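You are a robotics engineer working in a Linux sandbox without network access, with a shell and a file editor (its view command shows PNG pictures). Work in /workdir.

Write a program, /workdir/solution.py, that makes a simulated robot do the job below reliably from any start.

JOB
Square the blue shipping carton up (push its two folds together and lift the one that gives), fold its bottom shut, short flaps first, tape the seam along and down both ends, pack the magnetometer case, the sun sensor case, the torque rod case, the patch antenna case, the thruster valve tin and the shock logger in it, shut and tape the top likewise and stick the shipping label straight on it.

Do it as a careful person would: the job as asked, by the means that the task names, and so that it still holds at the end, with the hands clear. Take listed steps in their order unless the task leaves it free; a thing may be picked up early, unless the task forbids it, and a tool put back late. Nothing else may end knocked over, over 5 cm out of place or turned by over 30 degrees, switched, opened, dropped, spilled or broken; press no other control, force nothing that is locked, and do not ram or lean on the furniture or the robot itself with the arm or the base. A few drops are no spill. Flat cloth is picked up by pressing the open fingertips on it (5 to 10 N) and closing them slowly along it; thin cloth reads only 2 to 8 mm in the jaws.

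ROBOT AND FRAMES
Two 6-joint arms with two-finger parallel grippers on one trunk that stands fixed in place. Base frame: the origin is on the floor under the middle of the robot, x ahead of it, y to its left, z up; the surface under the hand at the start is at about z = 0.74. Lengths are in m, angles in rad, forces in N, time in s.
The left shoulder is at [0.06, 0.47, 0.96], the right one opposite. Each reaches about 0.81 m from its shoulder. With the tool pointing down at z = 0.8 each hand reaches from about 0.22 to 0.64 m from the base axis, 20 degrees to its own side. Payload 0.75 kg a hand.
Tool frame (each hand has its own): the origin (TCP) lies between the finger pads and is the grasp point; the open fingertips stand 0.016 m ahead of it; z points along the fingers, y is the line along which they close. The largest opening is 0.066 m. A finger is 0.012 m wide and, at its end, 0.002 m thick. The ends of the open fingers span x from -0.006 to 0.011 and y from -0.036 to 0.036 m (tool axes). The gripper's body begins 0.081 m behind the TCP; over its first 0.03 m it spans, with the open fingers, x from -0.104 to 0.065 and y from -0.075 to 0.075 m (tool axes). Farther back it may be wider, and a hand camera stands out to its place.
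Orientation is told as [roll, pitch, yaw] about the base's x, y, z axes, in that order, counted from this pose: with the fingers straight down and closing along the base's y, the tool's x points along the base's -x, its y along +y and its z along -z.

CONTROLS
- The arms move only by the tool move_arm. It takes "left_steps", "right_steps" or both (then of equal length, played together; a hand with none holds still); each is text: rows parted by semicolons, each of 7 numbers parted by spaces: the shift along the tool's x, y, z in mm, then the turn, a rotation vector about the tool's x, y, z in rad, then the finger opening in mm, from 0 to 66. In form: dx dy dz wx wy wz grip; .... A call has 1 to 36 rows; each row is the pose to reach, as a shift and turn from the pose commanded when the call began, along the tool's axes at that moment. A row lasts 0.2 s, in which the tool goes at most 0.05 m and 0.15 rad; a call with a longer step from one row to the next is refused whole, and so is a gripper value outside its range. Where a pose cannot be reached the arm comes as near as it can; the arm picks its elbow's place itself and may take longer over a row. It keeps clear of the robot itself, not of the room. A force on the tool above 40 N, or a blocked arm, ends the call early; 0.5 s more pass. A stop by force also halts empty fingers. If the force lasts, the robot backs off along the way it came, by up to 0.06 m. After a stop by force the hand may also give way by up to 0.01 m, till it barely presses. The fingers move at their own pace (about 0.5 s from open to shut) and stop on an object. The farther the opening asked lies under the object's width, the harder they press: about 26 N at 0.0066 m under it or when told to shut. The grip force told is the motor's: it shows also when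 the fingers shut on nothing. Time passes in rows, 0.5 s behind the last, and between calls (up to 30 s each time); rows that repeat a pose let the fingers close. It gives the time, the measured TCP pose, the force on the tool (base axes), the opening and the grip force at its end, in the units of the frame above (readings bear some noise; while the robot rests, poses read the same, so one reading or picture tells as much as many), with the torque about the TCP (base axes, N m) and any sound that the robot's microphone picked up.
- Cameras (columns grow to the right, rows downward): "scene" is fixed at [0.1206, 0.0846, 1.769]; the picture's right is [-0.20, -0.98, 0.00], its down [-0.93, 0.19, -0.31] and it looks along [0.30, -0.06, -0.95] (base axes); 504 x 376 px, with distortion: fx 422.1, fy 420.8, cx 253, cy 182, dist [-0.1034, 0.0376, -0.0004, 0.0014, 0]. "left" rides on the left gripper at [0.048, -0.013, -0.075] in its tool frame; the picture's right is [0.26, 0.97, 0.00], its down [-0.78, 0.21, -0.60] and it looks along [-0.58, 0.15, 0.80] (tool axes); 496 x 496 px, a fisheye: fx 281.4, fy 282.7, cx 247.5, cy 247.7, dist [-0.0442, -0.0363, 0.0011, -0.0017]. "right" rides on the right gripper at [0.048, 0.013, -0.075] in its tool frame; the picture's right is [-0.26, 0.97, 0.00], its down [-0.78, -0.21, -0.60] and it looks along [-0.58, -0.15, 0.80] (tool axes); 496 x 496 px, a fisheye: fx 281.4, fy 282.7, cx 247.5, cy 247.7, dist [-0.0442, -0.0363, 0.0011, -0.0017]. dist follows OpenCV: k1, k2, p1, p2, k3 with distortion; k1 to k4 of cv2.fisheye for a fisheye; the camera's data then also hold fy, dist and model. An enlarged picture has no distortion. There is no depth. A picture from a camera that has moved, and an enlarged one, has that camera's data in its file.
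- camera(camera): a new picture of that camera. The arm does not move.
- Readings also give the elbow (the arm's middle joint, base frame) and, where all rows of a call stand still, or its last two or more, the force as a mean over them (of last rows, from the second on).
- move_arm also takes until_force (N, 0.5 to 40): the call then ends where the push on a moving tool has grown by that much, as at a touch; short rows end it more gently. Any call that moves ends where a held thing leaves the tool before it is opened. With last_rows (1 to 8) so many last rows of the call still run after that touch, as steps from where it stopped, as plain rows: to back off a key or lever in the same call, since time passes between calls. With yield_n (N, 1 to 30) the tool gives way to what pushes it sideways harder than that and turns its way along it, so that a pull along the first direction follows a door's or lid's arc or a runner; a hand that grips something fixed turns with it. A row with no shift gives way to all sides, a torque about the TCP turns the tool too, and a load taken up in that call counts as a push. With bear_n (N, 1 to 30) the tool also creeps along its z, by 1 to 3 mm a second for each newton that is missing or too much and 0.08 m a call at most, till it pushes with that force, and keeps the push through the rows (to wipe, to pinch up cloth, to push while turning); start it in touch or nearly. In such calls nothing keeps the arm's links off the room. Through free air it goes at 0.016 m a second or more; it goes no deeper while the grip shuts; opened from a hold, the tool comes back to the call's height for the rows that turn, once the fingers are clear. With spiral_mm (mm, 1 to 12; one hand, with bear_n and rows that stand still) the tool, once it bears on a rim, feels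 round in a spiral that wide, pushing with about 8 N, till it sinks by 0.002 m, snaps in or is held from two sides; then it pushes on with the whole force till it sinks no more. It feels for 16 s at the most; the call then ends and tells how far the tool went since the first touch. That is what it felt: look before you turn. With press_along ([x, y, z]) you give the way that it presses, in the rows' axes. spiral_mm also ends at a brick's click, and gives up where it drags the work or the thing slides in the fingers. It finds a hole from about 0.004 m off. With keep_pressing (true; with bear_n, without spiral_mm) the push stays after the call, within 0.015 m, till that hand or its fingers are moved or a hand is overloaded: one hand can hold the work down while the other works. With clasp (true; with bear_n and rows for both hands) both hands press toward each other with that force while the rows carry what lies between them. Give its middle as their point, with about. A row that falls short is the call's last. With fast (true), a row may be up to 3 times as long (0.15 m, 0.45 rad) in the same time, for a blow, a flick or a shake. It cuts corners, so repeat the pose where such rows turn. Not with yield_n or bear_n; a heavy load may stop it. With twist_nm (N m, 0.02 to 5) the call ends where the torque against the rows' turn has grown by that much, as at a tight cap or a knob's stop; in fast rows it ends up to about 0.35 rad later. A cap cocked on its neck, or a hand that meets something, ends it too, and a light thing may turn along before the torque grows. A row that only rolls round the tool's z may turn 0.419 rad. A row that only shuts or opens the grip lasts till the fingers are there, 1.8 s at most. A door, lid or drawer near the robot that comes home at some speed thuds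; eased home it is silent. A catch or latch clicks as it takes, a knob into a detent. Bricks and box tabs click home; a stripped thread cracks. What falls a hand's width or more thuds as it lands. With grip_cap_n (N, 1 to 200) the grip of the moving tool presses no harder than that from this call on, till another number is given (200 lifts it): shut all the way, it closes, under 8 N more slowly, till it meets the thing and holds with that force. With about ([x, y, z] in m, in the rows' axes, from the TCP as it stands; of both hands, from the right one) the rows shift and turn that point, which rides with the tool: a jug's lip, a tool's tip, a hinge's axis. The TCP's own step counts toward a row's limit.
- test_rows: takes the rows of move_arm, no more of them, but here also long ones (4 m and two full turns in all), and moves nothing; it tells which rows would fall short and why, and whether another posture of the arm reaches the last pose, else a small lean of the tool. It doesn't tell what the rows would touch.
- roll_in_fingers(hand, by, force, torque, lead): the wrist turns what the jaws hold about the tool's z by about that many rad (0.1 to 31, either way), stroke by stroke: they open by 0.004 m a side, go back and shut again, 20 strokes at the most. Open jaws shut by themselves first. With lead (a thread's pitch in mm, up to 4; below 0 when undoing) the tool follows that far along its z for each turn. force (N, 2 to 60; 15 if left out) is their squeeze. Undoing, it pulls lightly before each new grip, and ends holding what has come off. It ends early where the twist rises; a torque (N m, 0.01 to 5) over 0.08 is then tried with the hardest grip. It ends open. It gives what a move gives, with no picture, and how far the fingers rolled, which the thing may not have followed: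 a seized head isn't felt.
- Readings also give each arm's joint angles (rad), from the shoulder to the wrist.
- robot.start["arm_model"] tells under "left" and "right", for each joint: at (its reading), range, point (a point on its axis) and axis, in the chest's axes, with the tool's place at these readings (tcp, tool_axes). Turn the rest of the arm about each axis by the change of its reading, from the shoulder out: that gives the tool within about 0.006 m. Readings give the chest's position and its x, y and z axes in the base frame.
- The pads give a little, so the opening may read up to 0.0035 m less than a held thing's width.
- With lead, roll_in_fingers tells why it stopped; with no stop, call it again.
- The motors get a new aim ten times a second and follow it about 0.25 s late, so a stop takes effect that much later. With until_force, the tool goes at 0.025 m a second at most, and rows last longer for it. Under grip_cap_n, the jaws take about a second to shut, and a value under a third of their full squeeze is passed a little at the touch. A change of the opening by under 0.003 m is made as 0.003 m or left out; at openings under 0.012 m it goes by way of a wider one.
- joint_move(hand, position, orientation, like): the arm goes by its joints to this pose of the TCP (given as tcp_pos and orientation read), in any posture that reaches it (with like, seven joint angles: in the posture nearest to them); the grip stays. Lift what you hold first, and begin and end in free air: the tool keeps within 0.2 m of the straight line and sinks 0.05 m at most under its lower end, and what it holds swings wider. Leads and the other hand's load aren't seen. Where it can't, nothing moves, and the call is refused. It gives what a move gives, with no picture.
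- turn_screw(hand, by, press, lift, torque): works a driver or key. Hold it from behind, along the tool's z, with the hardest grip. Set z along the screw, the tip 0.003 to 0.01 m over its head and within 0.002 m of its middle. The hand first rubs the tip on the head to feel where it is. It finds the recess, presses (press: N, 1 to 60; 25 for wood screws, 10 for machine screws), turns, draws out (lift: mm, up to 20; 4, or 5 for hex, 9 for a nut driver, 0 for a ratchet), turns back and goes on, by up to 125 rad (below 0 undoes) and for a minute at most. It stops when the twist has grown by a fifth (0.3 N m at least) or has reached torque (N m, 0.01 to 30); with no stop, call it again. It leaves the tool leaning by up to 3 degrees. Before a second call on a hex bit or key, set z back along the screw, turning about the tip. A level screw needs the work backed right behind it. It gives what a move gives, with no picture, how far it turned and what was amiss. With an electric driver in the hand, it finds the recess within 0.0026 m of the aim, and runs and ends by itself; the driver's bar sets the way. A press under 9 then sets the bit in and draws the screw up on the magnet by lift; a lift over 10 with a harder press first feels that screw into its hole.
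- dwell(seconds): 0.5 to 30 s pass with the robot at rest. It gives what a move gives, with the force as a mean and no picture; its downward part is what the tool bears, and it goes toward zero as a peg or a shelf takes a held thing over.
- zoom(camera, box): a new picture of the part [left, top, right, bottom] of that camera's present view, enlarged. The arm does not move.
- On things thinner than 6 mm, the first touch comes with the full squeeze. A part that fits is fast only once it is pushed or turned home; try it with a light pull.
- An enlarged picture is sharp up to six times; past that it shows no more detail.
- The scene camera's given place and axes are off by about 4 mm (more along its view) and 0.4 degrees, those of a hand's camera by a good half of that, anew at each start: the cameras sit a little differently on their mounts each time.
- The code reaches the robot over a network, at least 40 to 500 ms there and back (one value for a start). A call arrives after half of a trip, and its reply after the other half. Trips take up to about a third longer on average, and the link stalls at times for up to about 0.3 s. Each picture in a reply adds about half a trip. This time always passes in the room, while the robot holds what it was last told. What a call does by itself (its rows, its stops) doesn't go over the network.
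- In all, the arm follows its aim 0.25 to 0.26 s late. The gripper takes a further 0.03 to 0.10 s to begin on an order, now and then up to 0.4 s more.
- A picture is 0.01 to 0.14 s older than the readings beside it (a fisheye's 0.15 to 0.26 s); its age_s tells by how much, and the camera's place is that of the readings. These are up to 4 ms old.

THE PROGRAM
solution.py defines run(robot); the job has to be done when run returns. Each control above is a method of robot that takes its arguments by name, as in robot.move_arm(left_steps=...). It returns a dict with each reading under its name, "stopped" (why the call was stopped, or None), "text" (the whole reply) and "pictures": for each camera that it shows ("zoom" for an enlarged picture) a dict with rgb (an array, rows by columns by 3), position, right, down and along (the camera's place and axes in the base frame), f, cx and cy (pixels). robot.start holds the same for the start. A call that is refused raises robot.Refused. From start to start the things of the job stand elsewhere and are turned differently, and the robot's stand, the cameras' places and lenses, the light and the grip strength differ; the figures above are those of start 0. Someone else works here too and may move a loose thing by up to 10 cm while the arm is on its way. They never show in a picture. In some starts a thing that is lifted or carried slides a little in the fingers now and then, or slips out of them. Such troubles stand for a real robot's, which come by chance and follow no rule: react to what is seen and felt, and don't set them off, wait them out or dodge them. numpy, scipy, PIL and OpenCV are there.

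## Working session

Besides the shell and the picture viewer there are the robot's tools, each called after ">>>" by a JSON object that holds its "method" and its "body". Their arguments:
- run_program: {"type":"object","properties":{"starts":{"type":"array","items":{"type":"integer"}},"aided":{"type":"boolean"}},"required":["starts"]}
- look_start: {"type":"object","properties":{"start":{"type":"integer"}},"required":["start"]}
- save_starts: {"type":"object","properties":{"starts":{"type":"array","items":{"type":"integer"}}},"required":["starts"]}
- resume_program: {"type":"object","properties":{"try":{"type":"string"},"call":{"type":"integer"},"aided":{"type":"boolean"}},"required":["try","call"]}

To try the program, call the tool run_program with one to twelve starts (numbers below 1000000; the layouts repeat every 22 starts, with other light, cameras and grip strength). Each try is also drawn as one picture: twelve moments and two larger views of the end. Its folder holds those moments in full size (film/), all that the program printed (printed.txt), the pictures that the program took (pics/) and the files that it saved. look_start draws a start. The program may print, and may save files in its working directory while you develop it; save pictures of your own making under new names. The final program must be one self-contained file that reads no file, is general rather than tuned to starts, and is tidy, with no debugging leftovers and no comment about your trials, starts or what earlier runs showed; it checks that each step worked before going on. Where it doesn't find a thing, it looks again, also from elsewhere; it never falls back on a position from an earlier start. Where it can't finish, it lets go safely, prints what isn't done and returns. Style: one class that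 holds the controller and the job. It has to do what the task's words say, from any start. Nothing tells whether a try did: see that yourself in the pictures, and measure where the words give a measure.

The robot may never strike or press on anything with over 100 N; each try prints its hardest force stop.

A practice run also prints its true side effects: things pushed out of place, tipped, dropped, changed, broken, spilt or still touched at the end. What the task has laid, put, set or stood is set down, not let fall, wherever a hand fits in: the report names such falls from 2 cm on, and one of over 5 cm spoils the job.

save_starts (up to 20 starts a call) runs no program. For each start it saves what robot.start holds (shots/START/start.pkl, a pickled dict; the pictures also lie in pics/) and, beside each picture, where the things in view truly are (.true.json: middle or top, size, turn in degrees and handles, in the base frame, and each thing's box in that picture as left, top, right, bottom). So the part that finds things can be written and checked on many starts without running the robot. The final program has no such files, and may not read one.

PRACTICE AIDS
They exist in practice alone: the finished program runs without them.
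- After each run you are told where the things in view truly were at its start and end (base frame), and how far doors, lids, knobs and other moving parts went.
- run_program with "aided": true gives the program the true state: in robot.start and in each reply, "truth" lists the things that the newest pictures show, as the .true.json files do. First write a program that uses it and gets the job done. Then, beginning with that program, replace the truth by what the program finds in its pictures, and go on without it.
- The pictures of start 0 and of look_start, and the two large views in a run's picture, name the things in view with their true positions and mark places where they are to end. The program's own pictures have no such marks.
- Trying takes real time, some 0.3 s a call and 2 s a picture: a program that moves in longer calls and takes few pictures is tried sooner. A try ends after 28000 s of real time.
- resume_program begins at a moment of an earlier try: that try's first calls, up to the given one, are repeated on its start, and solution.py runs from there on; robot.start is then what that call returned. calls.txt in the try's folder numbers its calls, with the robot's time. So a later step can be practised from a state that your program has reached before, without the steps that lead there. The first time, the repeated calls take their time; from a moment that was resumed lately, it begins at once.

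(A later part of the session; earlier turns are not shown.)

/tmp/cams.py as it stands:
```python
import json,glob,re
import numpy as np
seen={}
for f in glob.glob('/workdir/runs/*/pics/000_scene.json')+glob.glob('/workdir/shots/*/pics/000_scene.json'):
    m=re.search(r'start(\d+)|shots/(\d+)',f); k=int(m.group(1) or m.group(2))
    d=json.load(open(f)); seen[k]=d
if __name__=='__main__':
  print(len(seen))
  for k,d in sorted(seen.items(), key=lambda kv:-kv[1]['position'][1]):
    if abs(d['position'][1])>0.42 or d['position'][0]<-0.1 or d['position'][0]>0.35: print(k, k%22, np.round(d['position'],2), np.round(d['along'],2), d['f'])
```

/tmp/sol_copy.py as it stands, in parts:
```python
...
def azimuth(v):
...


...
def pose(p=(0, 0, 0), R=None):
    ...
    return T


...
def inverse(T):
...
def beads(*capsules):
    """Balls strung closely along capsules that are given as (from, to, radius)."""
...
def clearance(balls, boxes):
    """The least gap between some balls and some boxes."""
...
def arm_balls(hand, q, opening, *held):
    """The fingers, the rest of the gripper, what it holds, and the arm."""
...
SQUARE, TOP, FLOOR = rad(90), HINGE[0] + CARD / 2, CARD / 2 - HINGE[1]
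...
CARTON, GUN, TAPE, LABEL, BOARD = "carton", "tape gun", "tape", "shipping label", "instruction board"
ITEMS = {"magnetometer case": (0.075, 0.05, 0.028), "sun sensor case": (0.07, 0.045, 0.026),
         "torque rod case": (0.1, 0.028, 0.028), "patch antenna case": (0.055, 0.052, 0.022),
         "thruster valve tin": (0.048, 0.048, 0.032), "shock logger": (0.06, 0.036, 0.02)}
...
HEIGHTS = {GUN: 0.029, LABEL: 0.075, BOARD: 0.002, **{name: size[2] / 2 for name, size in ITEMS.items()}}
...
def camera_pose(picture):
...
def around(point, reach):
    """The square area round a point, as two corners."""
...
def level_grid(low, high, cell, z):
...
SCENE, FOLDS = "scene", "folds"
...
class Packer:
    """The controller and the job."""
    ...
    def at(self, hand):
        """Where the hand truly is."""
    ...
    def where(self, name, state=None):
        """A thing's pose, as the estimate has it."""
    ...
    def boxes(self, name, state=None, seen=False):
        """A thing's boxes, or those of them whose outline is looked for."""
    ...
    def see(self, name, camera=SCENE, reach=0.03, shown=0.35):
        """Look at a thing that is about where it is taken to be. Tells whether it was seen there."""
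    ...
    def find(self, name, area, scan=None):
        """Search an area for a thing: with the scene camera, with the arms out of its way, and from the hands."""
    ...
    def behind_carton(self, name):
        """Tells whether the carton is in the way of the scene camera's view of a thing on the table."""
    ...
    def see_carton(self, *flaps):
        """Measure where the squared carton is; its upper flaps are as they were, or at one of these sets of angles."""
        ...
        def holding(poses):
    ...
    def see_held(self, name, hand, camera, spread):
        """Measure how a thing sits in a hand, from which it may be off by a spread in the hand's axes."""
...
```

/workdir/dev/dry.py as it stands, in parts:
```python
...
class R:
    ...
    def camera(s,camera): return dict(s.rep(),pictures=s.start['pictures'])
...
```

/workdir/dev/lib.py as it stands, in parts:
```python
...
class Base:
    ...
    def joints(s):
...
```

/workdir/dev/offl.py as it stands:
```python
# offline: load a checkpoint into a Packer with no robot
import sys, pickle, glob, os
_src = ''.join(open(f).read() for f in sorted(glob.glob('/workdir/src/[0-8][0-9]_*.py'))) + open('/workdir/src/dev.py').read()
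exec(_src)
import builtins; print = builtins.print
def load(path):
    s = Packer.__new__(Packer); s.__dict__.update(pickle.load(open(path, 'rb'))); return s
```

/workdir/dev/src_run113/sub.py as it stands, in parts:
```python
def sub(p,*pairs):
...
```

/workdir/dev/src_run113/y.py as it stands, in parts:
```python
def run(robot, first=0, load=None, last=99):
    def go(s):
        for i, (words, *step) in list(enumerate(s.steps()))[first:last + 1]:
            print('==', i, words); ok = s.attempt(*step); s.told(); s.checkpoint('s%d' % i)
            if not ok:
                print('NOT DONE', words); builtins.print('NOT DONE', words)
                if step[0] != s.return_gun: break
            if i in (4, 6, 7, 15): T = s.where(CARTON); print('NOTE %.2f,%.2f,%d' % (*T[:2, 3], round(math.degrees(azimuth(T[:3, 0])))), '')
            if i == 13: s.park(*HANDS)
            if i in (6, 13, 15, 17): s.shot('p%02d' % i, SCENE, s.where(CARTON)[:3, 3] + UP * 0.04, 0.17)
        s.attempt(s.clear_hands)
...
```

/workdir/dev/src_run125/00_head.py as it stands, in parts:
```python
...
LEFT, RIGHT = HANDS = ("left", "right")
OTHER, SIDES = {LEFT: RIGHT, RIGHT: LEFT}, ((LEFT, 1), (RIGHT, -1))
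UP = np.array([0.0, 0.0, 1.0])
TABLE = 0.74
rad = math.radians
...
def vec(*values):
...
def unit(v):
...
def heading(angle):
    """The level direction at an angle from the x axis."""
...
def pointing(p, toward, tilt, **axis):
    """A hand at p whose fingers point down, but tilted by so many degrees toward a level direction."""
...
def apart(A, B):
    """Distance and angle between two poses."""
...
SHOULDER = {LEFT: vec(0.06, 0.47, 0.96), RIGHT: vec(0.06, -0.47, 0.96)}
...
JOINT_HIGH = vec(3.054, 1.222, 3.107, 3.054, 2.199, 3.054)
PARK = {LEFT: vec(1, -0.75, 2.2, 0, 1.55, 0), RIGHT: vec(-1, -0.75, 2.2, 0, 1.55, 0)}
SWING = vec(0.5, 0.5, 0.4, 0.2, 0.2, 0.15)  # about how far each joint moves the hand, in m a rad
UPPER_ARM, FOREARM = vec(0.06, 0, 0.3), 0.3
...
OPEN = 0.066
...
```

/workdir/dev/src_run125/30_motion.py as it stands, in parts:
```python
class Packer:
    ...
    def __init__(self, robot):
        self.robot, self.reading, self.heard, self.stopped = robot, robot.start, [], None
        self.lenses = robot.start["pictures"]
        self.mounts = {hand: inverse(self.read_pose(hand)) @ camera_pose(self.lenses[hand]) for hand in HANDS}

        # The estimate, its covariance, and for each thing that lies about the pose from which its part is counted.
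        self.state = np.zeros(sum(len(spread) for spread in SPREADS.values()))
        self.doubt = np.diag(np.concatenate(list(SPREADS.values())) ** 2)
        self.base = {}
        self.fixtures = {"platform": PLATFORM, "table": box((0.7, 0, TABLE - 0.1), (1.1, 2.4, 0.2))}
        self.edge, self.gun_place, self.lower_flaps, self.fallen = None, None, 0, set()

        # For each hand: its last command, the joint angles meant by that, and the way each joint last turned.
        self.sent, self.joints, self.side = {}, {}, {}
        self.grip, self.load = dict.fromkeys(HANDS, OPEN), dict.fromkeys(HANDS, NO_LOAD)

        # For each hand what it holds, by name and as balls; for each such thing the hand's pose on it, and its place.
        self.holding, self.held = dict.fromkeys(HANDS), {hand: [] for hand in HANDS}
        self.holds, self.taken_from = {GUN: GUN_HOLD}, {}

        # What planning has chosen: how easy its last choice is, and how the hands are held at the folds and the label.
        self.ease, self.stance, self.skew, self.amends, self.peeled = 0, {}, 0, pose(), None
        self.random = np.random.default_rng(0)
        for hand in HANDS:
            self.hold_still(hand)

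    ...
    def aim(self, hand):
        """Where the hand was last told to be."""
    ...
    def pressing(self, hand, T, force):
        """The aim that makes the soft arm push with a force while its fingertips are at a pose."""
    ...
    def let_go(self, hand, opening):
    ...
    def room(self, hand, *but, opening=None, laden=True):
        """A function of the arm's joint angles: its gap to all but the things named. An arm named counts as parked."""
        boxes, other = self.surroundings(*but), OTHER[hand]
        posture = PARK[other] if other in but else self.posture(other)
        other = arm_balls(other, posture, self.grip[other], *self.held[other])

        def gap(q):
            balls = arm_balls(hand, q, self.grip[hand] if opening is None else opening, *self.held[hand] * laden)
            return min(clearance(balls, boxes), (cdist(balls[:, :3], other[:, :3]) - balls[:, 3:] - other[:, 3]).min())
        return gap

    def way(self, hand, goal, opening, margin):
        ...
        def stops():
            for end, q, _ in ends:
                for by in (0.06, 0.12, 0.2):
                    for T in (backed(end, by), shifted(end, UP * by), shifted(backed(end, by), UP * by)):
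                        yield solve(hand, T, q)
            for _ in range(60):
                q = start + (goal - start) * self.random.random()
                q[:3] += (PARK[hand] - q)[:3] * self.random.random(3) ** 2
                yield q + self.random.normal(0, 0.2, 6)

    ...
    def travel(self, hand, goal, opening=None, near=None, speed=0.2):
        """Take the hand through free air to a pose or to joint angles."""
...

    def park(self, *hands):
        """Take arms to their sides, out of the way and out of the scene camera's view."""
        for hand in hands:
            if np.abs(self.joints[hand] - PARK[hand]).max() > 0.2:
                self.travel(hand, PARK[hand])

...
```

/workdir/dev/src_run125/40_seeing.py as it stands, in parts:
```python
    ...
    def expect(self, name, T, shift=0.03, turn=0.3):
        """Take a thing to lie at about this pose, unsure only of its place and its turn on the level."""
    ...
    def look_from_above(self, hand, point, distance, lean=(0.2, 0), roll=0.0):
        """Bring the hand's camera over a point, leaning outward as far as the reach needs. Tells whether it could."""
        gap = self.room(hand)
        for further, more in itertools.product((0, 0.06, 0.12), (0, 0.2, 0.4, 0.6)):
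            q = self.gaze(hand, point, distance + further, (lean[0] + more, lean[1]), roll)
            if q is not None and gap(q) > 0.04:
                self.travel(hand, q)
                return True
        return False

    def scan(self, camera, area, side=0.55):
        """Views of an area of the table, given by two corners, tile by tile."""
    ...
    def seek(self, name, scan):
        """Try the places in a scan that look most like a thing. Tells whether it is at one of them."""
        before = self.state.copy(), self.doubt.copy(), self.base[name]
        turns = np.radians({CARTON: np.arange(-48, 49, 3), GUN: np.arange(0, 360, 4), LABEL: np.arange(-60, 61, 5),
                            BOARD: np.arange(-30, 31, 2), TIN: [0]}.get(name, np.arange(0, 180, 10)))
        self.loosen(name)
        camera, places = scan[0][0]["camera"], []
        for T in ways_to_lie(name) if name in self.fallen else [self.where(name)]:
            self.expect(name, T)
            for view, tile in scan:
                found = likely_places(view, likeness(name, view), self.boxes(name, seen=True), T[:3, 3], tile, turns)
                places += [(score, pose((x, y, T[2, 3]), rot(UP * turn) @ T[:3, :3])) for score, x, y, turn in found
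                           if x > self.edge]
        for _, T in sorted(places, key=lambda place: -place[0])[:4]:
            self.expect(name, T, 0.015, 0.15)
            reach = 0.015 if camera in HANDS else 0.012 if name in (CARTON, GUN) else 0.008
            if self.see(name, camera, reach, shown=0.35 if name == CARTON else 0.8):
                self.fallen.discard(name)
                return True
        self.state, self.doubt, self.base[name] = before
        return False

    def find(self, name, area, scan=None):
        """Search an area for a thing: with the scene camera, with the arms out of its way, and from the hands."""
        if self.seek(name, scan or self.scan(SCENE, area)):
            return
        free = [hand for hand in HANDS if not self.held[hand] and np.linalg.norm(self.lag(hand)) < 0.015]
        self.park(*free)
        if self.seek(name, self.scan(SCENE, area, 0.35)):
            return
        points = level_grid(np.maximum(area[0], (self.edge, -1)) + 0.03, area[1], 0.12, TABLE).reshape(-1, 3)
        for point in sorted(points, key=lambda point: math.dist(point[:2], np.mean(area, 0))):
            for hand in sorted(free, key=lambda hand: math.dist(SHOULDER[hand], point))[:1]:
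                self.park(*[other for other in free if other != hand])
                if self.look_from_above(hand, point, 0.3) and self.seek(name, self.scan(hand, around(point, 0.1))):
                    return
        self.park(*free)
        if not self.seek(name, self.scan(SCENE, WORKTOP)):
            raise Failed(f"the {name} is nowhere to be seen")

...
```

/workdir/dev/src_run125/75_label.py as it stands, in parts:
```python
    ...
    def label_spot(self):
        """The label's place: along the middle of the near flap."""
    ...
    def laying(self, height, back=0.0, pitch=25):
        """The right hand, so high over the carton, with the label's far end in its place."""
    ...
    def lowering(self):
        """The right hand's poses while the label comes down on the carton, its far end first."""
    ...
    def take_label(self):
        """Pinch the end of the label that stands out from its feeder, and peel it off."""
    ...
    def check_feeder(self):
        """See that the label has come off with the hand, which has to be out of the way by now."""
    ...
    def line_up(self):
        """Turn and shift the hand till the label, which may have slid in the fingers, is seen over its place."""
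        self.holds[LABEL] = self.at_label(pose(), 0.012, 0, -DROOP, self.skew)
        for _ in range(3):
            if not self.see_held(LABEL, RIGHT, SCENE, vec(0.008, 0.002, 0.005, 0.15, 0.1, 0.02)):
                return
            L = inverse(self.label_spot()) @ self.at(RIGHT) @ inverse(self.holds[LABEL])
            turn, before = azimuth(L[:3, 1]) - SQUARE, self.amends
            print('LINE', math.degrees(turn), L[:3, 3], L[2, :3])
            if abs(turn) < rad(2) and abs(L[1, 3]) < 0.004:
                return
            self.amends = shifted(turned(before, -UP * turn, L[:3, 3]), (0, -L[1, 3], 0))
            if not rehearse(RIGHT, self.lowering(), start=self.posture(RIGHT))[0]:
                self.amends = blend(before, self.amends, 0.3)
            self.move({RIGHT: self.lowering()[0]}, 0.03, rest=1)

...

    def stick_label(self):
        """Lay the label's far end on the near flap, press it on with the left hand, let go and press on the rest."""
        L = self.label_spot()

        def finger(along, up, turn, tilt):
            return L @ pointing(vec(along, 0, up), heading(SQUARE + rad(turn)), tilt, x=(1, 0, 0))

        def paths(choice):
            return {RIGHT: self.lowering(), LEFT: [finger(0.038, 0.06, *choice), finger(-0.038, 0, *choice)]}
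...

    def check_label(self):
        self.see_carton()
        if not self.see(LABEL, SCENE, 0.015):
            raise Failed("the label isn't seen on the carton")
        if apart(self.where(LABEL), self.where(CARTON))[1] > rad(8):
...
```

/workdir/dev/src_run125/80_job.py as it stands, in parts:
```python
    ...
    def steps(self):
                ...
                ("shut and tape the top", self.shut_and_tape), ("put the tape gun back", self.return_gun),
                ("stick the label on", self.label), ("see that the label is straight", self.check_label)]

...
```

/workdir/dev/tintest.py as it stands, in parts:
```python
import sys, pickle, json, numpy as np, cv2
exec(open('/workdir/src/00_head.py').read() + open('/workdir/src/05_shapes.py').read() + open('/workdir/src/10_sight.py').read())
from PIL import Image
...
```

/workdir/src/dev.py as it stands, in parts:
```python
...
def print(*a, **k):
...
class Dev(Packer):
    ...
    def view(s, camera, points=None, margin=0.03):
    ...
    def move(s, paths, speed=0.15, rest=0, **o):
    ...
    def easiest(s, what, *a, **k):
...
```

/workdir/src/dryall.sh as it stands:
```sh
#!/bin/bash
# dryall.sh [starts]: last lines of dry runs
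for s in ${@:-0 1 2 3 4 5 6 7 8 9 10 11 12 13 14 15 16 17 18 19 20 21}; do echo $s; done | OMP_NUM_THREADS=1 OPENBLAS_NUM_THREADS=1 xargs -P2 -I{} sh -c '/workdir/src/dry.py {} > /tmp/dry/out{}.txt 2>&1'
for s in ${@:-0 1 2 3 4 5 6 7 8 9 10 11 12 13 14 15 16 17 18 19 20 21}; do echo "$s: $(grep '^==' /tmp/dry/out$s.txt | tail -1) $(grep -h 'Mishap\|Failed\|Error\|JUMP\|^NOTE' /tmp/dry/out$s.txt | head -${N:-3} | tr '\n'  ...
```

```bash
cd /workdir/src; cat > /tmp/e.py <<'EOF'
from sub import sub
s = open('75_label.py').read()
a = s.index("    def stick_label(self):"); b = s.index("    def check_label(self):")
s = s[:a] + '''    def press_label(self, *alongs):
        """Press the label on with the left fingertips, at places along its middle."""
        L = self.label_spot()

        def finger(along, up, turn, tilt):
            return L @ pointing(vec(along, 0, up), heading(SQUARE + rad(turn)), tilt, x=(1, 0, 0))

        def path(choice):
            return {LEFT: [finger(alongs[0], 0.06, *choice), finger(alongs[-1], 0, *choice)]}

        choices = itertools.product((30, 50, 70), (40, 50))
        choice, q = self.easiest("press the label on", choices, path, CARTON, LABEL, opening=0, most=0.5)
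        self.travel(LEFT, q[LEFT], 0)
        for along in alongs:
            over, near, on = [finger(along, up, *choice) for up in (0.025, 0.008, 0)]
            self.move({LEFT: [over, near]}, 0.06)
            self.move({LEFT: self.pressing(LEFT, on, -UP * 8)}, 0.03, rest=2)
            self.move({LEFT: over}, 0.06)
        self.move({LEFT: finger(alongs[-1], 0.06, *choice)})

    def lay_label(self):
        """Lay the label's far end on the near flap, press that on, and let go of the other."""
        self.see_carton()
        if not self.holding[RIGHT]:
            self.take_label()
        q = self.easiest("lay the label", [0], lambda _: {RIGHT: self.lowering()}, CARTON, laden=False)[1]
        self.travel(RIGHT, q[RIGHT])
        self.check_feeder()
        self.line_up()
        self.move({RIGHT: self.lowering()[1:]}, 0.03)
        self.press_label(0.038, 0.005)
        self.let_go(RIGHT, 0.012)
        self.expect(LABEL, self.label_spot(), 0.01, 0.1)

    def smooth_label(self):
        """Slide the right hand off the label's end, and press that end on."""
        if apart(self.aim(RIGHT), self.lowering()[-1])[0] < 0.01:
            self.move({RIGHT: [self.laying(0.012, 0.03, 36), self.laying(0.04, 0.045, 46)]}, 0.04)
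        self.press_label(-0.038)
        self.park(*HANDS)

''' + s[b:]
s = s.replace("            print('LINE', math.degrees(turn), L[:3, 3], L[2, :3])\n", "")
open('75_label.py', 'w').write(s)
sub('80_job.py', ('''                ("stick the label on", self.label), ("see that the label is straight", self.check_label)]''',
'''                ("lay the label on", self.lay_label), ("press its end on", self.smooth_label),
                ("see that the label is straight", self.check_label)]'''))
sub('00_head.py', ("PARK = {LEFT: vec(1, -0.75, 2.2, 0, 1.55, 0), RIGHT: vec(-1, -0.75, 2.2, 0, 1.55, 0)}\n", ""))
sub('30_motion.py',
("posture = PARK[other] if", "posture = self.parks[other] if"),
("(PARK[hand] - q)[:3]", "(self.parks[hand] - q)[:3]"),
("""self.joints[hand] - PARK[hand]).max() > 0.2:
                self.travel(hand, PARK[hand])""", """self.joints[hand] - self.parks[hand]).max() > 0.2:
                self.travel(hand, self.parks[hand])"""),
("""        self.sent, self.joints, self.side = {}, {}, {}
""", """        self.sent, self.joints, self.side = {}, {}, {}
        self.parks = {hand: self.parking(hand, side) for hand, side in SIDES}
"""),
('''    def park(self, *hands):
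''', '''    def parking(self, hand, side):
        """Joint angles with which an arm is folded up at its side, and hides little from the scene camera."""
        eye = camera_pose(self.lenses[SCENE])[:3, 3]
        rays = unit(level_grid((0.27, -0.62), (0.75, 0.53), 0.03, TABLE).reshape(-1, 1, 3) - eye)

        def hidden(q):
            balls = arm_balls(hand, q, OPEN)
            return (np.linalg.norm(np.cross(rays, balls[:, :3] - eye), axis=2) < balls[:, 3]).any(1).mean()

        return min((vec(side * turn, -0.75, 2.2, 0, 1.55, 0) for turn in (1, 1.5)), key=lambda q: hidden(q) // 0.02)

    def park(self, *hands):
'''))
sub('40_seeing.py',
("(0, 0.06, 0.12), (0, 0.2, 0.4, 0.6))", "(0, 0.06, 0.12), (0, 0.2, 0.4, 0.6, -0.3))"),
("""                if self.look_from_above(hand, point, 0.3) and self.seek(name, self.scan(hand, around(point, 0.1))):
                    return
""", """                nearer = point + unit((SHOULDER[hand] - point) * (1, 1, 0)) * 0.06
                if self.look_from_above(hand, nearer, 0.25) and self.seek(name, self.scan(hand, around(point, 0.07))):
                    return
"""),
("""        points = level_grid(np.maximum(area[0], (self.edge, -1)) + 0.03, area[1], 0.12, TABLE).reshape(-1, 3)
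""", """        points = level_grid(np.maximum(area[0], (self.edge, -1)) + 0.04, area[1], 0.11, TABLE).reshape(-1, 3)
"""),
("""                           if x > self.edge]
""", """                           if x > self.edge and not self.is_behind(BOARD, (x, y, T[2, 3]), view["pose"], name)]
"""))
EOF
grep -n "def see(" -B2 -A8 40_seeing.py | head -5; cat dry_more.py; grep -n "label" y.py dev.py dry.py | head; sed -n 120,140p dev.py
```

```text
117-        return fits.sum() / max(in_sight.sum(), shown * len(edge)), state, np.linalg.inv(sureness)
118-
119:    def see(self, name, camera=SCENE, reach=0.03, shown=0.35):
120-        """Look at a thing that is about where it is taken to be. Tells whether it was seen there."""
121-        view = self.view(camera, corners(self.boxes(name)), reach + 0.01)
import textwrap
_SRC=open(os.environ.get('SOL','/workdir/solution.py')).read()
def patch(name,*pairs):
    i=_SRC.index('    def '+name+'('); m=re.search(r'\n(    def |    # ---|\S)',_SRC[i+8:]); src=textwrap.dedent(_SRC[i:i+8+m.start()])
    for a,b in pairs:
        assert a in src,(name,a); src=src.replace(a,b)
    exec(src,globals()); setattr(Packer,name,globals()[name])
patch('lift_fold',(' and span() > LENGTH + WIDTH - 0.015',''),(' and 0.005 < before - span() < 0.028',''))
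_roll=Packer.roll
Packer.roll=lambda s,*a,**k:_roll(s,*a,**k) or True
patch('press_roller',('(trails(point + inward * depth) - free > (0.009, 0.0004)).any()','trails(point + inward * depth) is not None and depth > 0.03'))
Packer.looks_like=lambda s,n,p,*a,**k:np.full(len(p),float(n==TAPE))
patch('pick',('abs(self.gap(hand) - width) > 0.006','False'))
Packer.gap=lambda s,h:max(s.reading[h+'_finger_gap'],{GUN:0.0216,LABEL:0,None:0}.get(s.holding[h],min(ITEMS.get(s.holding[h],(0,0))[:2])))
patch('grasp_handle',('abs(self.gap(RIGHT) - 0.022) > 0.004','False'))

Packer.line_up=lambda s:None
Packer.upper_side=Dev.upper_side=lambda s,T: round(T[2,2])
def looks_like_dev(s, name, points, camera=SCENE, margin=0.03):
    r = Packer.looks_like(s, name, points, camera, margin)
    if name != TAPE and not os.environ.get('DRY'):
        v = s.views[-1]; im = v['rgb'].copy(); like = likeness(name, v)
        for u in project(v, points): cv2.circle(im, tuple(np.round(u * 8).astype(int).tolist()), 8, (0, 255, 0), -1, shift=3)
        Image.fromarray(np.hstack([im, np.uint8(np.dstack([like * 255] * 3))])).save(f"k{s.n:04d}_{name.split()[0]}.png"); print('  LIKE', s.n, name, camera, '%.2f' % r.mean())
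    return r
Dev.looks_like = looks_like_dev

def slide_flat_dev(s): print('NOTE slide_flat', s.where(CARTON)[:2, 3]); r = Packer.slide_flat(s); print('NOTE to', s.where(CARTON)[:2, 3]); return r
Dev.slide_flat = slide_flat_dev
```

```bash
cd /workdir/src; python3 - <<'EOF'
s=open('/tmp/e.py').read()
s=s.replace('''if x > self.edge and not self.is_behind(BOARD, (x, y, T[2, 3]), view["pose"], name)]
"""))''','''if x > self.edge and not (name in ITEMS and self.screens(BOARD, (x, y, T[2, 3])))]
"""),
(\'\'\'    def behind_carton(self, name):
        """Tells whether the carton is in the way of the scene camera's view of a thing on the table."""
        middle = self.where(name)[:3, 3]
        sight = beads((middle, camera_pose(self.lenses[SCENE])[:3, 3], 0.015))
        return name in (*ITEMS, GUN) and clearance(sight, self.boxes(CARTON)) < 0
\'\'\', \'\'\'    def screens(self, name, point):
        """Tells whether a thing is in the way of the scene camera's view of a point."""
        sight = beads((point, camera_pose(self.lenses[SCENE])[:3, 3], 0.015))
        return name in self.base and clearance(sight, self.boxes(name)) < 0
\'\'\'),
("""        if name in self.fallen or not (self.see(name, SCENE, 0.012) or self.behind_carton(name) and not surely):
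""", """        excused = name in (*ITEMS, GUN) and not surely and self.screens(CARTON, T[:3, 3])
        if name in self.fallen or not (self.see(name, SCENE, 0.012) or excused):
"""),
("""        behind = np.array(((0.55, -0.35), (0.9, 0.35)))
        self.expect(BOARD, pose((*behind.mean(0), TABLE + HEIGHTS[BOARD])))
        if not (self.seek(BOARD, [(whole, behind)]) or self.seek(BOARD, self.scan(SCENE, behind))):
            del self.base[BOARD]
""", ""),
("""        self.find(CARTON, middle, [(whole, middle)])
""", """        self.find(CARTON, middle, [(whole, middle)])
        behind = np.array(((0.55, -0.35), (0.9, 0.35)))
        self.expect(BOARD, pose((*behind.mean(0), TABLE + HEIGHTS[BOARD])))
        if not (self.seek(BOARD, [(whole, behind)]) or self.seek(BOARD, self.scan(SCENE, behind))):
            del self.base[BOARD]
"""))''')
open('/tmp/e.py','w').write(s)
EOF
PYTHONPATH=. python3 /tmp/e.py; grep -n "behind_carton\|PARK" [0-8][0-9]_*.py dry*.py dev.py; awk 'length>120' [0-8][0-9]_*.py
sed -i 's/if i in (6, 13, 15, 17)/if i in (6, 13, 15, 18)/' y.py
cat >> dev.py <<'EOF'

def see_held_dev(s, name, *a):
    r = Packer.see_held(s, name, *a)
    if name == LABEL and r: L = inverse(s.label_spot()) @ s.at(RIGHT) @ inverse(s.holds[LABEL]); print('LINE', round(math.degrees(azimuth(L[:3, 1]) - SQUARE), 1), L[:3, 3])
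    return r
Dev.see_held = see_held_dev
EOF
grep -n "SPAN" -B3 -A3 50_square.py; cat dry.py | head -40
```

```text
195-        if gives:
196-            before = span()
197-            gives = self.bend(np.linspace(start, 26, 7)[1:], speed=0.04)
198:            print('SPAN', before - span())
199-            if gives and before - span() < 0.005:
200-                gives = self.bend([26], 1.5, speed=0.02, rest=3)
201:                print('SPAN', before - span())
202-            gives = gives and 0.005 < before - span() < 0.028
203-            if gives and self.bend(range(30, 76, 5), rest=15):
204-                self.bend((68, 60, 52, 44), 0.2)
#!/usr/bin/env python3
# dry run of solution.py on an ideal robot that always sees what it expects: checks reach, clearance and row sizes
import sys, pickle, json, os, numpy as np
st=int(sys.argv[1]); os.environ['DRY']=f'start{st}'; exec(open(os.environ.get('SOL','/workdir/solution.py')).read())
S0=pickle.load(open(f'/workdir/shots/{st}/start.pkl','rb')); TR={t['name']:t for t in json.load(open(f'/workdir/shots/{st}/pics/000_scene.true.json'))['things']}
class R:
    class Refused(Exception): pass
    def __init__(s): s.start=dict(S0); s.t=0
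    def rep(s):
        r={k:v for k,v in s.start.items() if k!='pictures'}; r.update(stopped=None,time=s.t,text=''); p=s.p
        for h in HANDS:
            if h not in p.joints: continue
            T=backed(forward(h,p.joints[h]),TIP); r[h+'_tcp_pos']=list(T[:3,3]); r[h+'_orientation']=list(Rotation.from_matrix(T[:3,:3]@FINGERS_DOWN).as_euler('xyz')); r[h+'_joint angles']=list(np.insert(p.joints[h]*JOINT_SIGN[h],2,0)); r[h+'_finger_gap']=p.grip[h]
        return r
    def move_arm(s,**k): s.t+=0.2*max(len(v.split(';')) for n,v in k.items() if 'steps' in n)+0.7; return s.rep()
    def joint_move(s,**k): return s.rep()
    def dwell(s,seconds): s.t+=seconds; return s.rep()
    def zoom(s,camera,box):
        p=dict(s.start['pictures'][camera])
        if camera in HANDS: T=forward(camera,s.p.joints[camera])@s.p.mounts[camera]; p.update(position=T[:3,3],right=T[:3,0],down=T[:3,1],along=T[:3,2])
        return dict(s.rep(),pictures={'zoom':p})
_init=Dev.__init__
def init(s,robot,*a): robot.p=s; _init(s,robot,*a)
Dev.__init__=init; Dev.fit=lambda s,n,v,r,*a:(1,s.state.copy(),s.doubt.copy()); Dev.told=lambda s,t='':None
_send=Packer.send
def send(s,rows,**o):
    for h in rows:
        d=np.abs(np.diff([s.joints[h]]+[q for q,_ in rows[h]],axis=0)).max()
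        if d>0.45: print('JUMP',h,d)
    return _send(s,rows,**o)
Packer.send=send
def survey(s):
    L=pickle.load(open('/workdir/dev/layouts.pkl','rb'))[st]; s.park(RIGHT,LEFT); x,y,a=L[CARTON]; u=-heading(rad(a)); s.forget(FOLDS,[.003]*5,(rad(2),0,0,0,0)); s.expect(CARTON,facing(vec(x,y,TABLE)-u*0.085,np.cross(UP,u),x=u))
    for n in (*ITEMS,GUN,LABEL): x,y,a=L[n]; s.expect(n,upright((x,y,TABLE+HEIGHTS[n]),rad(a+90*(n==LABEL))))
    s.fixtures['feeder']=placed(s.where(LABEL),FEEDER); s.edge=L['edge']; s.expect(BOARD,upright((*L['foot'][:2],TABLE+0.002),L['foot'][2]))
Dev.survey=survey; Dev.calibrate=lambda s:None
if len(sys.argv)<3: Dev.show=lambda s,t='':None
if os.path.exists('/workdir/src/dry_more.py'): exec(open('/workdir/src/dry_more.py').read())
os.makedirs('/tmp/dry',exist_ok=True); os.chdir('/tmp/dry'); r=R(); run(r); print('dry end',st,r.t)
```

```bash
cd /workdir/src; sed -i "/print('SPAN'/d" 50_square.py; ./mk.sh y.py; cp ../solution.py /tmp/sol_copy.py; time SOL=/tmp/sol_copy.py N=8 ./dryall.sh 1 6 4 17 2>&1 | tail -20; python3 - <<'EOF'
exec(open('/workdir/dev/offl.py').read())
exec(open('/tmp/cams.py').read().split("if __name__")[0])
s=Packer.__new__(Packer)
for k,d in seen.items():
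    s.lenses={SCENE:d}; p=[s.parking(h,side)[0] for h,side in SIDES]
    if p!=[1,-1]: print(k,p,d['position'])
EOF
```

```text
1: == 18 see that the label is straight NOTE 0.35,0.00,90  NOTE 0.35,-0.16,135  NOTE 0.35,0.04,90  NOTE 0.35,-0.10,145   dry end 1 1269.7
6: == 18 see that the label is straight NOTE 0.35,0.00,90  NOTE 0.35,-0.16,135  NOTE 0.35,0.00,90  NOTE 0.35,-0.10,145   dry end 6 1206.7
4: == 18 see that the label is straight NOTE 0.35,0.00,90  NOTE 0.32,-0.10,145  NOTE 0.38,0.04,90  NOTE 0.35,-0.10,145   dry end 4 1231.7
17: == 18 see that the label is straight NOTE 0.35,0.00,90  NOTE 0.35,-0.16,135  NOTE 0.35,0.04,90  NOTE 0.35,-0.10,145   dry end 17 1253.
39 [np.float64(1.0), np.float64(-1.5)] [0.0714, -0.6205, 1.5397]
1096 [np.float64(1.5), np.float64(-1.0)] [-0.2023, 0.8935, 2.2019]
1061 [np.float64(1.5), np.float64(-1.0)] [0.0735, 1.0542, 1.7045]
1064 [np.float64(1.0), np.float64(-1.5)] [0.031, -1.0686, 1.5793]
1077 [np.float64(1.0), np.float64(-1.5)] [0.1479, -0.7658, 1.4464]
1038 [np.float64(1.5), np.float64(-1.0)] [0.1288, 0.7877, 1.4695]
1084 [np.float64(1.5), np.float64(-1.0)] [-0.0426, 1.3353, 1.8945]
1026 [np.float64(1.5), np.float64(-1.0)] [-0.1088, 0.6389, 1.8838]
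real	1m19.936s
user	2m35.189s
sys	0m0.848s
```

>>> {"method": "run_program", "body": {"starts": [138,1084,1064,1061,1096,1038,1026,1077,133,1053,1029,1013]}}

```text
start 138: the program ran to its end; ended at 377 s after 256 calls; force stops 0; side effects: none; picture: runs/139_start138/film.png
truly, at the start (base frame, m): blue shipping carton middle [0.423, 0.058, 0.742], turned -85.0 degrees; magnetometer case middle [0.492, 0.458, 0.754], turned 11.0 degrees; blue shipping carton inside top [0.379, 0.054, 0.828], turned -85.0 degrees; sun sensor case middle [0.303, 0.261, 0.753], turned 77.0 degrees; torque rod case middle [0.519, 0.311, 0.754], turned -170.0 degrees; patch antenna case middle [0.646, 0.377, 0.751], turned 22.0 degrees; thruster valve tin middle [0.382, 0.253, 0.756], turned -108.0 degrees; shock logger middle [0.355, 0.379, 0.75], turned -54.0 degrees; shipping label middle [0.76, -0.315, 0.815], turned -128.0 degrees; blue shipping carton front bottom flap middle [0.33, 0.05, 0.742], turned to 0.0 degrees (shut 90.0, open 0.0); blue shipping carton left bottom flap middle [0.33, 0.085, 0.749], turned to 0.0 degrees (shut 90.0, open 0.0); blue shipping carton back bottom flap middle [0.344, -0.119, 0.752], turned to 0.0 degrees (shut 90.0, open 0.0); blue shipping carton left wall middle [0.42, 0.093, 0.749], turned to 2.0 degrees (shut 90.0, open 0.0); blue shipping carton back wall middle [0.438, -0.111, 0.752], turned to 178.0 degrees (shut 90.0, open 0.0); blue shipping carton left top flap middle [0.51, 0.101, 0.749], turned to 0.0 degrees (shut 90.0, open 0.0); blue shipping carton front top flap middle [0.517, 0.066, 0.742], turned to 0.0 degrees (shut 90.0, open 0.0)
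truly, at the end (base frame, m): blue shipping carton middle [0.423, 0.058, 0.742], turned -85.0 degrees; magnetometer case middle [0.492, 0.458, 0.754], turned 11.0 degrees; blue shipping carton inside top [0.379, 0.054, 0.828], turned -85.0 degrees; sun sensor case middle [0.303, 0.261, 0.753], turned 77.0 degrees; torque rod case middle [0.519, 0.311, 0.754], turned -170.0 degrees; patch antenna case middle [0.646, 0.377, 0.751], turned 22.0 degrees; thruster valve tin middle [0.382, 0.253, 0.756], turned -108.0 degrees; shock logger middle [0.355, 0.379, 0.75], turned -54.0 degrees; shipping label middle [0.76, -0.315, 0.815], turned -128.0 degrees
truly, parts that move: blue shipping carton front bottom flap turns from 90 (shut) to 0 (open) degrees: 0 at the start, 0 to 0 on the way, 0 at the end; blue shipping carton left bottom flap turns from 90 (shut) to 0 (open) degrees: 0 at the start, 0 to 0 on the way, 0 at the end; blue shipping carton back bottom flap turns from 90 (shut) to 0 (open) degrees: 0 at the start, 0 to 0 on the way, 0 at the end; blue shipping carton left wall turns from 90 (shut) to 0 (open) degrees: 2 at the start, 2 to 2 on the way, 2 at the end; blue shipping carton back wall turns from 90 (shut) to 0 (open) degrees: 178 at the start, 178 to 178 on the way, 178 at the end; blue shipping carton left top flap turns from 90 (shut) to 0 (open) degrees: 0 at the start, 0 to 0 on the way, 0 at the end; blue shipping carton front top flap turns from 90 (shut) to 0 (open) degrees: 0 at the start, 0 to 0 on the way, 0 at the end; blue shipping carton back top flap turns from 90 (shut) to 0 (open) degrees: 0 at the start, 0 to 0 on the way, 0 at the end
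NOT DONE check the arms by their cameras

start 1084: the program ran to its end; ended at 1506 s after 606 calls; force stops 0; side effects: none; picture: runs/139_start1084/film.png
truly, at the start (base frame, m): blue shipping carton middle [0.423, 0.058, 0.742], turned -85.0 degrees; magnetometer case middle [0.492, 0.458, 0.754], turned 11.0 degrees; blue shipping carton inside top [0.379, 0.054, 0.828], turned -85.0 degrees; sun sensor case middle [0.303, 0.261, 0.753], turned 77.0 degrees; torque rod case middle [0.519, 0.311, 0.754], turned -170.0 degrees; patch antenna case middle [0.646, 0.377, 0.751], turned 22.0 degrees; thruster valve tin middle [0.382, 0.253, 0.756], turned -108.0 degrees; shock logger middle [0.355, 0.379, 0.75], turned -54.0 degrees; shipping label middle [0.76, -0.315, 0.815], turned -128.0 degrees; blue shipping carton back bottom flap middle [0.344, -0.119, 0.752], turned to 0.0 degrees (shut 90.0, open 0.0); blue shipping carton back wall middle [0.438, -0.111, 0.752], turned to 178.0 degrees (shut 90.0, open 0.0); blue shipping carton front bottom flap middle [0.33, 0.05, 0.742], turned to 0.0 degrees (shut 90.0, open 0.0); blue shipping carton left bottom flap middle [0.33, 0.085, 0.749], turned to 0.0 degrees (shut 90.0, open 0.0); blue shipping carton left wall middle [0.42, 0.093, 0.749], turned to 2.0 degrees (shut 90.0, open 0.0); blue shipping carton back top flap middle [0.531, -0.103, 0.752], turned to 0.0 degrees (shut 90.0, open 0.0); blue shipping carton front top flap middle [0.517, 0.066, 0.742], turned to 0.0 degrees (shut 90.0, open 0.0)
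truly, at the end (base frame, m): blue shipping carton middle [0.394, -0.023, 0.792], turned -31.0 degrees; magnetometer case middle [0.432, -0.103, 0.761], turned 147.0 degrees; blue shipping carton inside top [0.35, -0.098, 0.748], turned -31.0 degrees; sun sensor case middle [0.367, -0.059, 0.758], turned -30.0 degrees; torque rod case middle [0.384, -0.157, 0.761], turned -28.0 degrees; patch antenna case middle [0.297, -0.018, 0.758], turned -116.0 degrees; thruster valve tin middle [0.313, -0.117, 0.762], turned -43.0 degrees; shock logger middle [0.263, -0.086, 0.757], turned 144.0 degrees; shipping label middle [0.321, -0.128, 0.845], turned 61.0 degrees
truly, parts that move: blue shipping carton back bottom flap turns from 90 (shut) to 0 (open) degrees: 0 at the start, -0.5 to 90.3 on the way, 90 at the end; blue shipping carton back wall turns from 90 (shut) to 0 (open) degrees: 178 at the start, 45 to 178 on the way, 89.2 at the end; blue shipping carton front bottom flap turns from 90 (shut) to 0 (open) degrees: 0 at the start, -0.5 to 90.4 on the way, 90 at the end; blue shipping carton left bottom flap turns from 90 (shut) to 0 (open) degrees: 0 at the start, 0 to 151.6 on the way, 89.7 at the end; blue shipping carton left wall turns from 90 (shut) to 0 (open) degrees: 2 at the start, 2 to 92.1 on the way, 90.8 at the end; blue shipping carton back top flap turns from 90 (shut) to 0 (open) degrees: 0 at the start, -1.8 to 90.3 on the way, 90 at the end; blue shipping carton front top flap turns from 90 (shut) to 0 (open) degrees: 0 at the start, -0.2 to 90.3 on the way, 90.2 at the end; blue shipping carton left top flap turns from 90 (shut) to 0 (open) degrees: 0 at the start, 0 to 143.6 on the way, 89.9 at the end

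start 1064: the program ran to its end; ended at 1020 s after 622 calls; force stops 0; side effects: none; picture: runs/139_start1064/film.png
truly, at the start (base frame, m): blue shipping carton middle [0.396, -0.042, 0.742], turned -89.0 degrees; magnetometer case middle [0.553, 0.166, 0.754], turned 115.0 degrees; blue shipping carton inside top [0.351, -0.043, 0.828], turned -89.0 degrees; sun sensor case middle [0.293, 0.323, 0.753], turned 84.0 degrees; torque rod case middle [0.381, 0.162, 0.754], turned 129.0 degrees; patch antenna case middle [0.48, 0.294, 0.751], turned 128.0 degrees; thruster valve tin middle [0.368, 0.384, 0.756], turned -117.0 degrees; shock logger middle [0.284, 0.19, 0.75], turned 113.0 degrees; shipping label middle [0.678, -0.421, 0.815], turned -109.0 degrees; blue shipping carton front bottom flap middle [0.302, -0.043, 0.742], turned to 0.0 degrees (shut 90.0, open 0.0); blue shipping carton left bottom flap middle [0.305, -0.008, 0.749], turned to 0.0 degrees (shut 90.0, open 0.0); blue shipping carton left wall middle [0.395, -0.007, 0.749], turned to 2.0 degrees (shut 90.0, open 0.0); blue shipping carton back bottom flap middle [0.304, -0.213, 0.752], turned to 0.0 degrees (shut 90.0, open 0.0); blue shipping carton back wall middle [0.398, -0.212, 0.752], turned to 178.0 degrees (shut 90.0, open 0.0); blue shipping carton left top flap middle [0.485, -0.006, 0.749], turned to 0.0 degrees (shut 90.0, open 0.0); blue shipping carton front top flap middle [0.49, -0.041, 0.742], turned to 0.0 degrees (shut 90.0, open 0.0)
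truly, at the end (base frame, m): blue shipping carton middle [0.396, -0.042, 0.742], turned -89.0 degrees; magnetometer case middle [0.553, 0.166, 0.754], turned 115.0 degrees; blue shipping carton inside top [0.351, -0.043, 0.828], turned -89.0 degrees; sun sensor case middle [0.293, 0.323, 0.753], turned 84.0 degrees; torque rod case middle [0.381, 0.162, 0.754], turned 129.0 degrees; patch antenna case middle [0.48, 0.294, 0.751], turned 128.0 degrees; thruster valve tin middle [0.368, 0.384, 0.756], turned -117.0 degrees; shock logger middle [0.284, 0.19, 0.75], turned 113.0 degrees; shipping label middle [0.678, -0.421, 0.815], turned -109.0 degrees
truly, parts that move: blue shipping carton front bottom flap turns from 90 (shut) to 0 (open) degrees: 0 at the start, 0 to 0 on the way, 0 at the end; blue shipping carton left bottom flap turns from 90 (shut) to 0 (open) degrees: 0 at the start, 0 to 0 on the way, 0 at the end; blue shipping carton left wall turns from 90 (shut) to 0 (open) degrees: 2 at the start, 2 to 2 on the way, 2 at the end; blue shipping carton back bottom flap turns from 90 (shut) to 0 (open) degrees: 0 at the start, 0 to 0 on the way, 0 at the end; blue shipping carton back wall turns from 90 (shut) to 0 (open) degrees: 178 at the start, 178 to 178 on the way, 178 at the end; blue shipping carton left top flap turns from 90 (shut) to 0 (open) degrees: 0 at the start, 0 to 0 on the way, 0 at the end; blue shipping carton front top flap turns from 90 (shut) to 0 (open) degrees: 0 at the start, 0 to 0 on the way, 0 at the end; blue shipping carton back top flap turns from 90 (shut) to 0 (open) degrees: 0 at the start, 0 to 0 on the way, 0 at the end
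NOT DONE find the things

start 1061: the program ran to its end; ended at 1122 s after 520 calls; force stops 0; side effects: none; picture: runs/139_start1061/film.png
truly, at the start (base frame, m): blue shipping carton middle [0.358, 0.023, 0.742], turned -89.0 degrees; magnetometer case middle [0.479, 0.206, 0.754], turned -82.0 degrees; blue shipping carton inside top [0.314, 0.022, 0.828], turned -89.0 degrees; sun sensor case middle [0.447, 0.359, 0.753], turned 106.0 degrees; torque rod case middle [0.589, 0.176, 0.754], turned -20.0 degrees; patch antenna case middle [0.486, 0.456, 0.751], turned 139.0 degrees; thruster valve tin middle [0.39, 0.237, 0.756], turned 4.0 degrees; shock logger middle [0.347, 0.336, 0.75], turned 145.0 degrees; shipping label middle [0.727, -0.324, 0.815], turned -91.0 degrees; blue shipping carton left wall middle [0.357, 0.058, 0.749], turned to 2.0 degrees (shut 90.0, open 0.0); blue shipping carton left bottom flap middle [0.268, 0.056, 0.749], turned to 0.0 degrees (shut 90.0, open 0.0); blue shipping carton front bottom flap middle [0.264, 0.021, 0.742], turned to 0.0 degrees (shut 90.0, open 0.0); blue shipping carton left top flap middle [0.447, 0.06, 0.749], turned to 0.0 degrees (shut 90.0, open 0.0); blue shipping carton front top flap middle [0.452, 0.025, 0.742], turned to 0.0 degrees (shut 90.0, open 0.0); blue shipping carton back wall middle [0.362, -0.147, 0.752], turned to 178.0 degrees (shut 90.0, open 0.0); blue shipping carton back bottom flap middle [0.268, -0.149, 0.752], turned to 0.0 degrees (shut 90.0, open 0.0)
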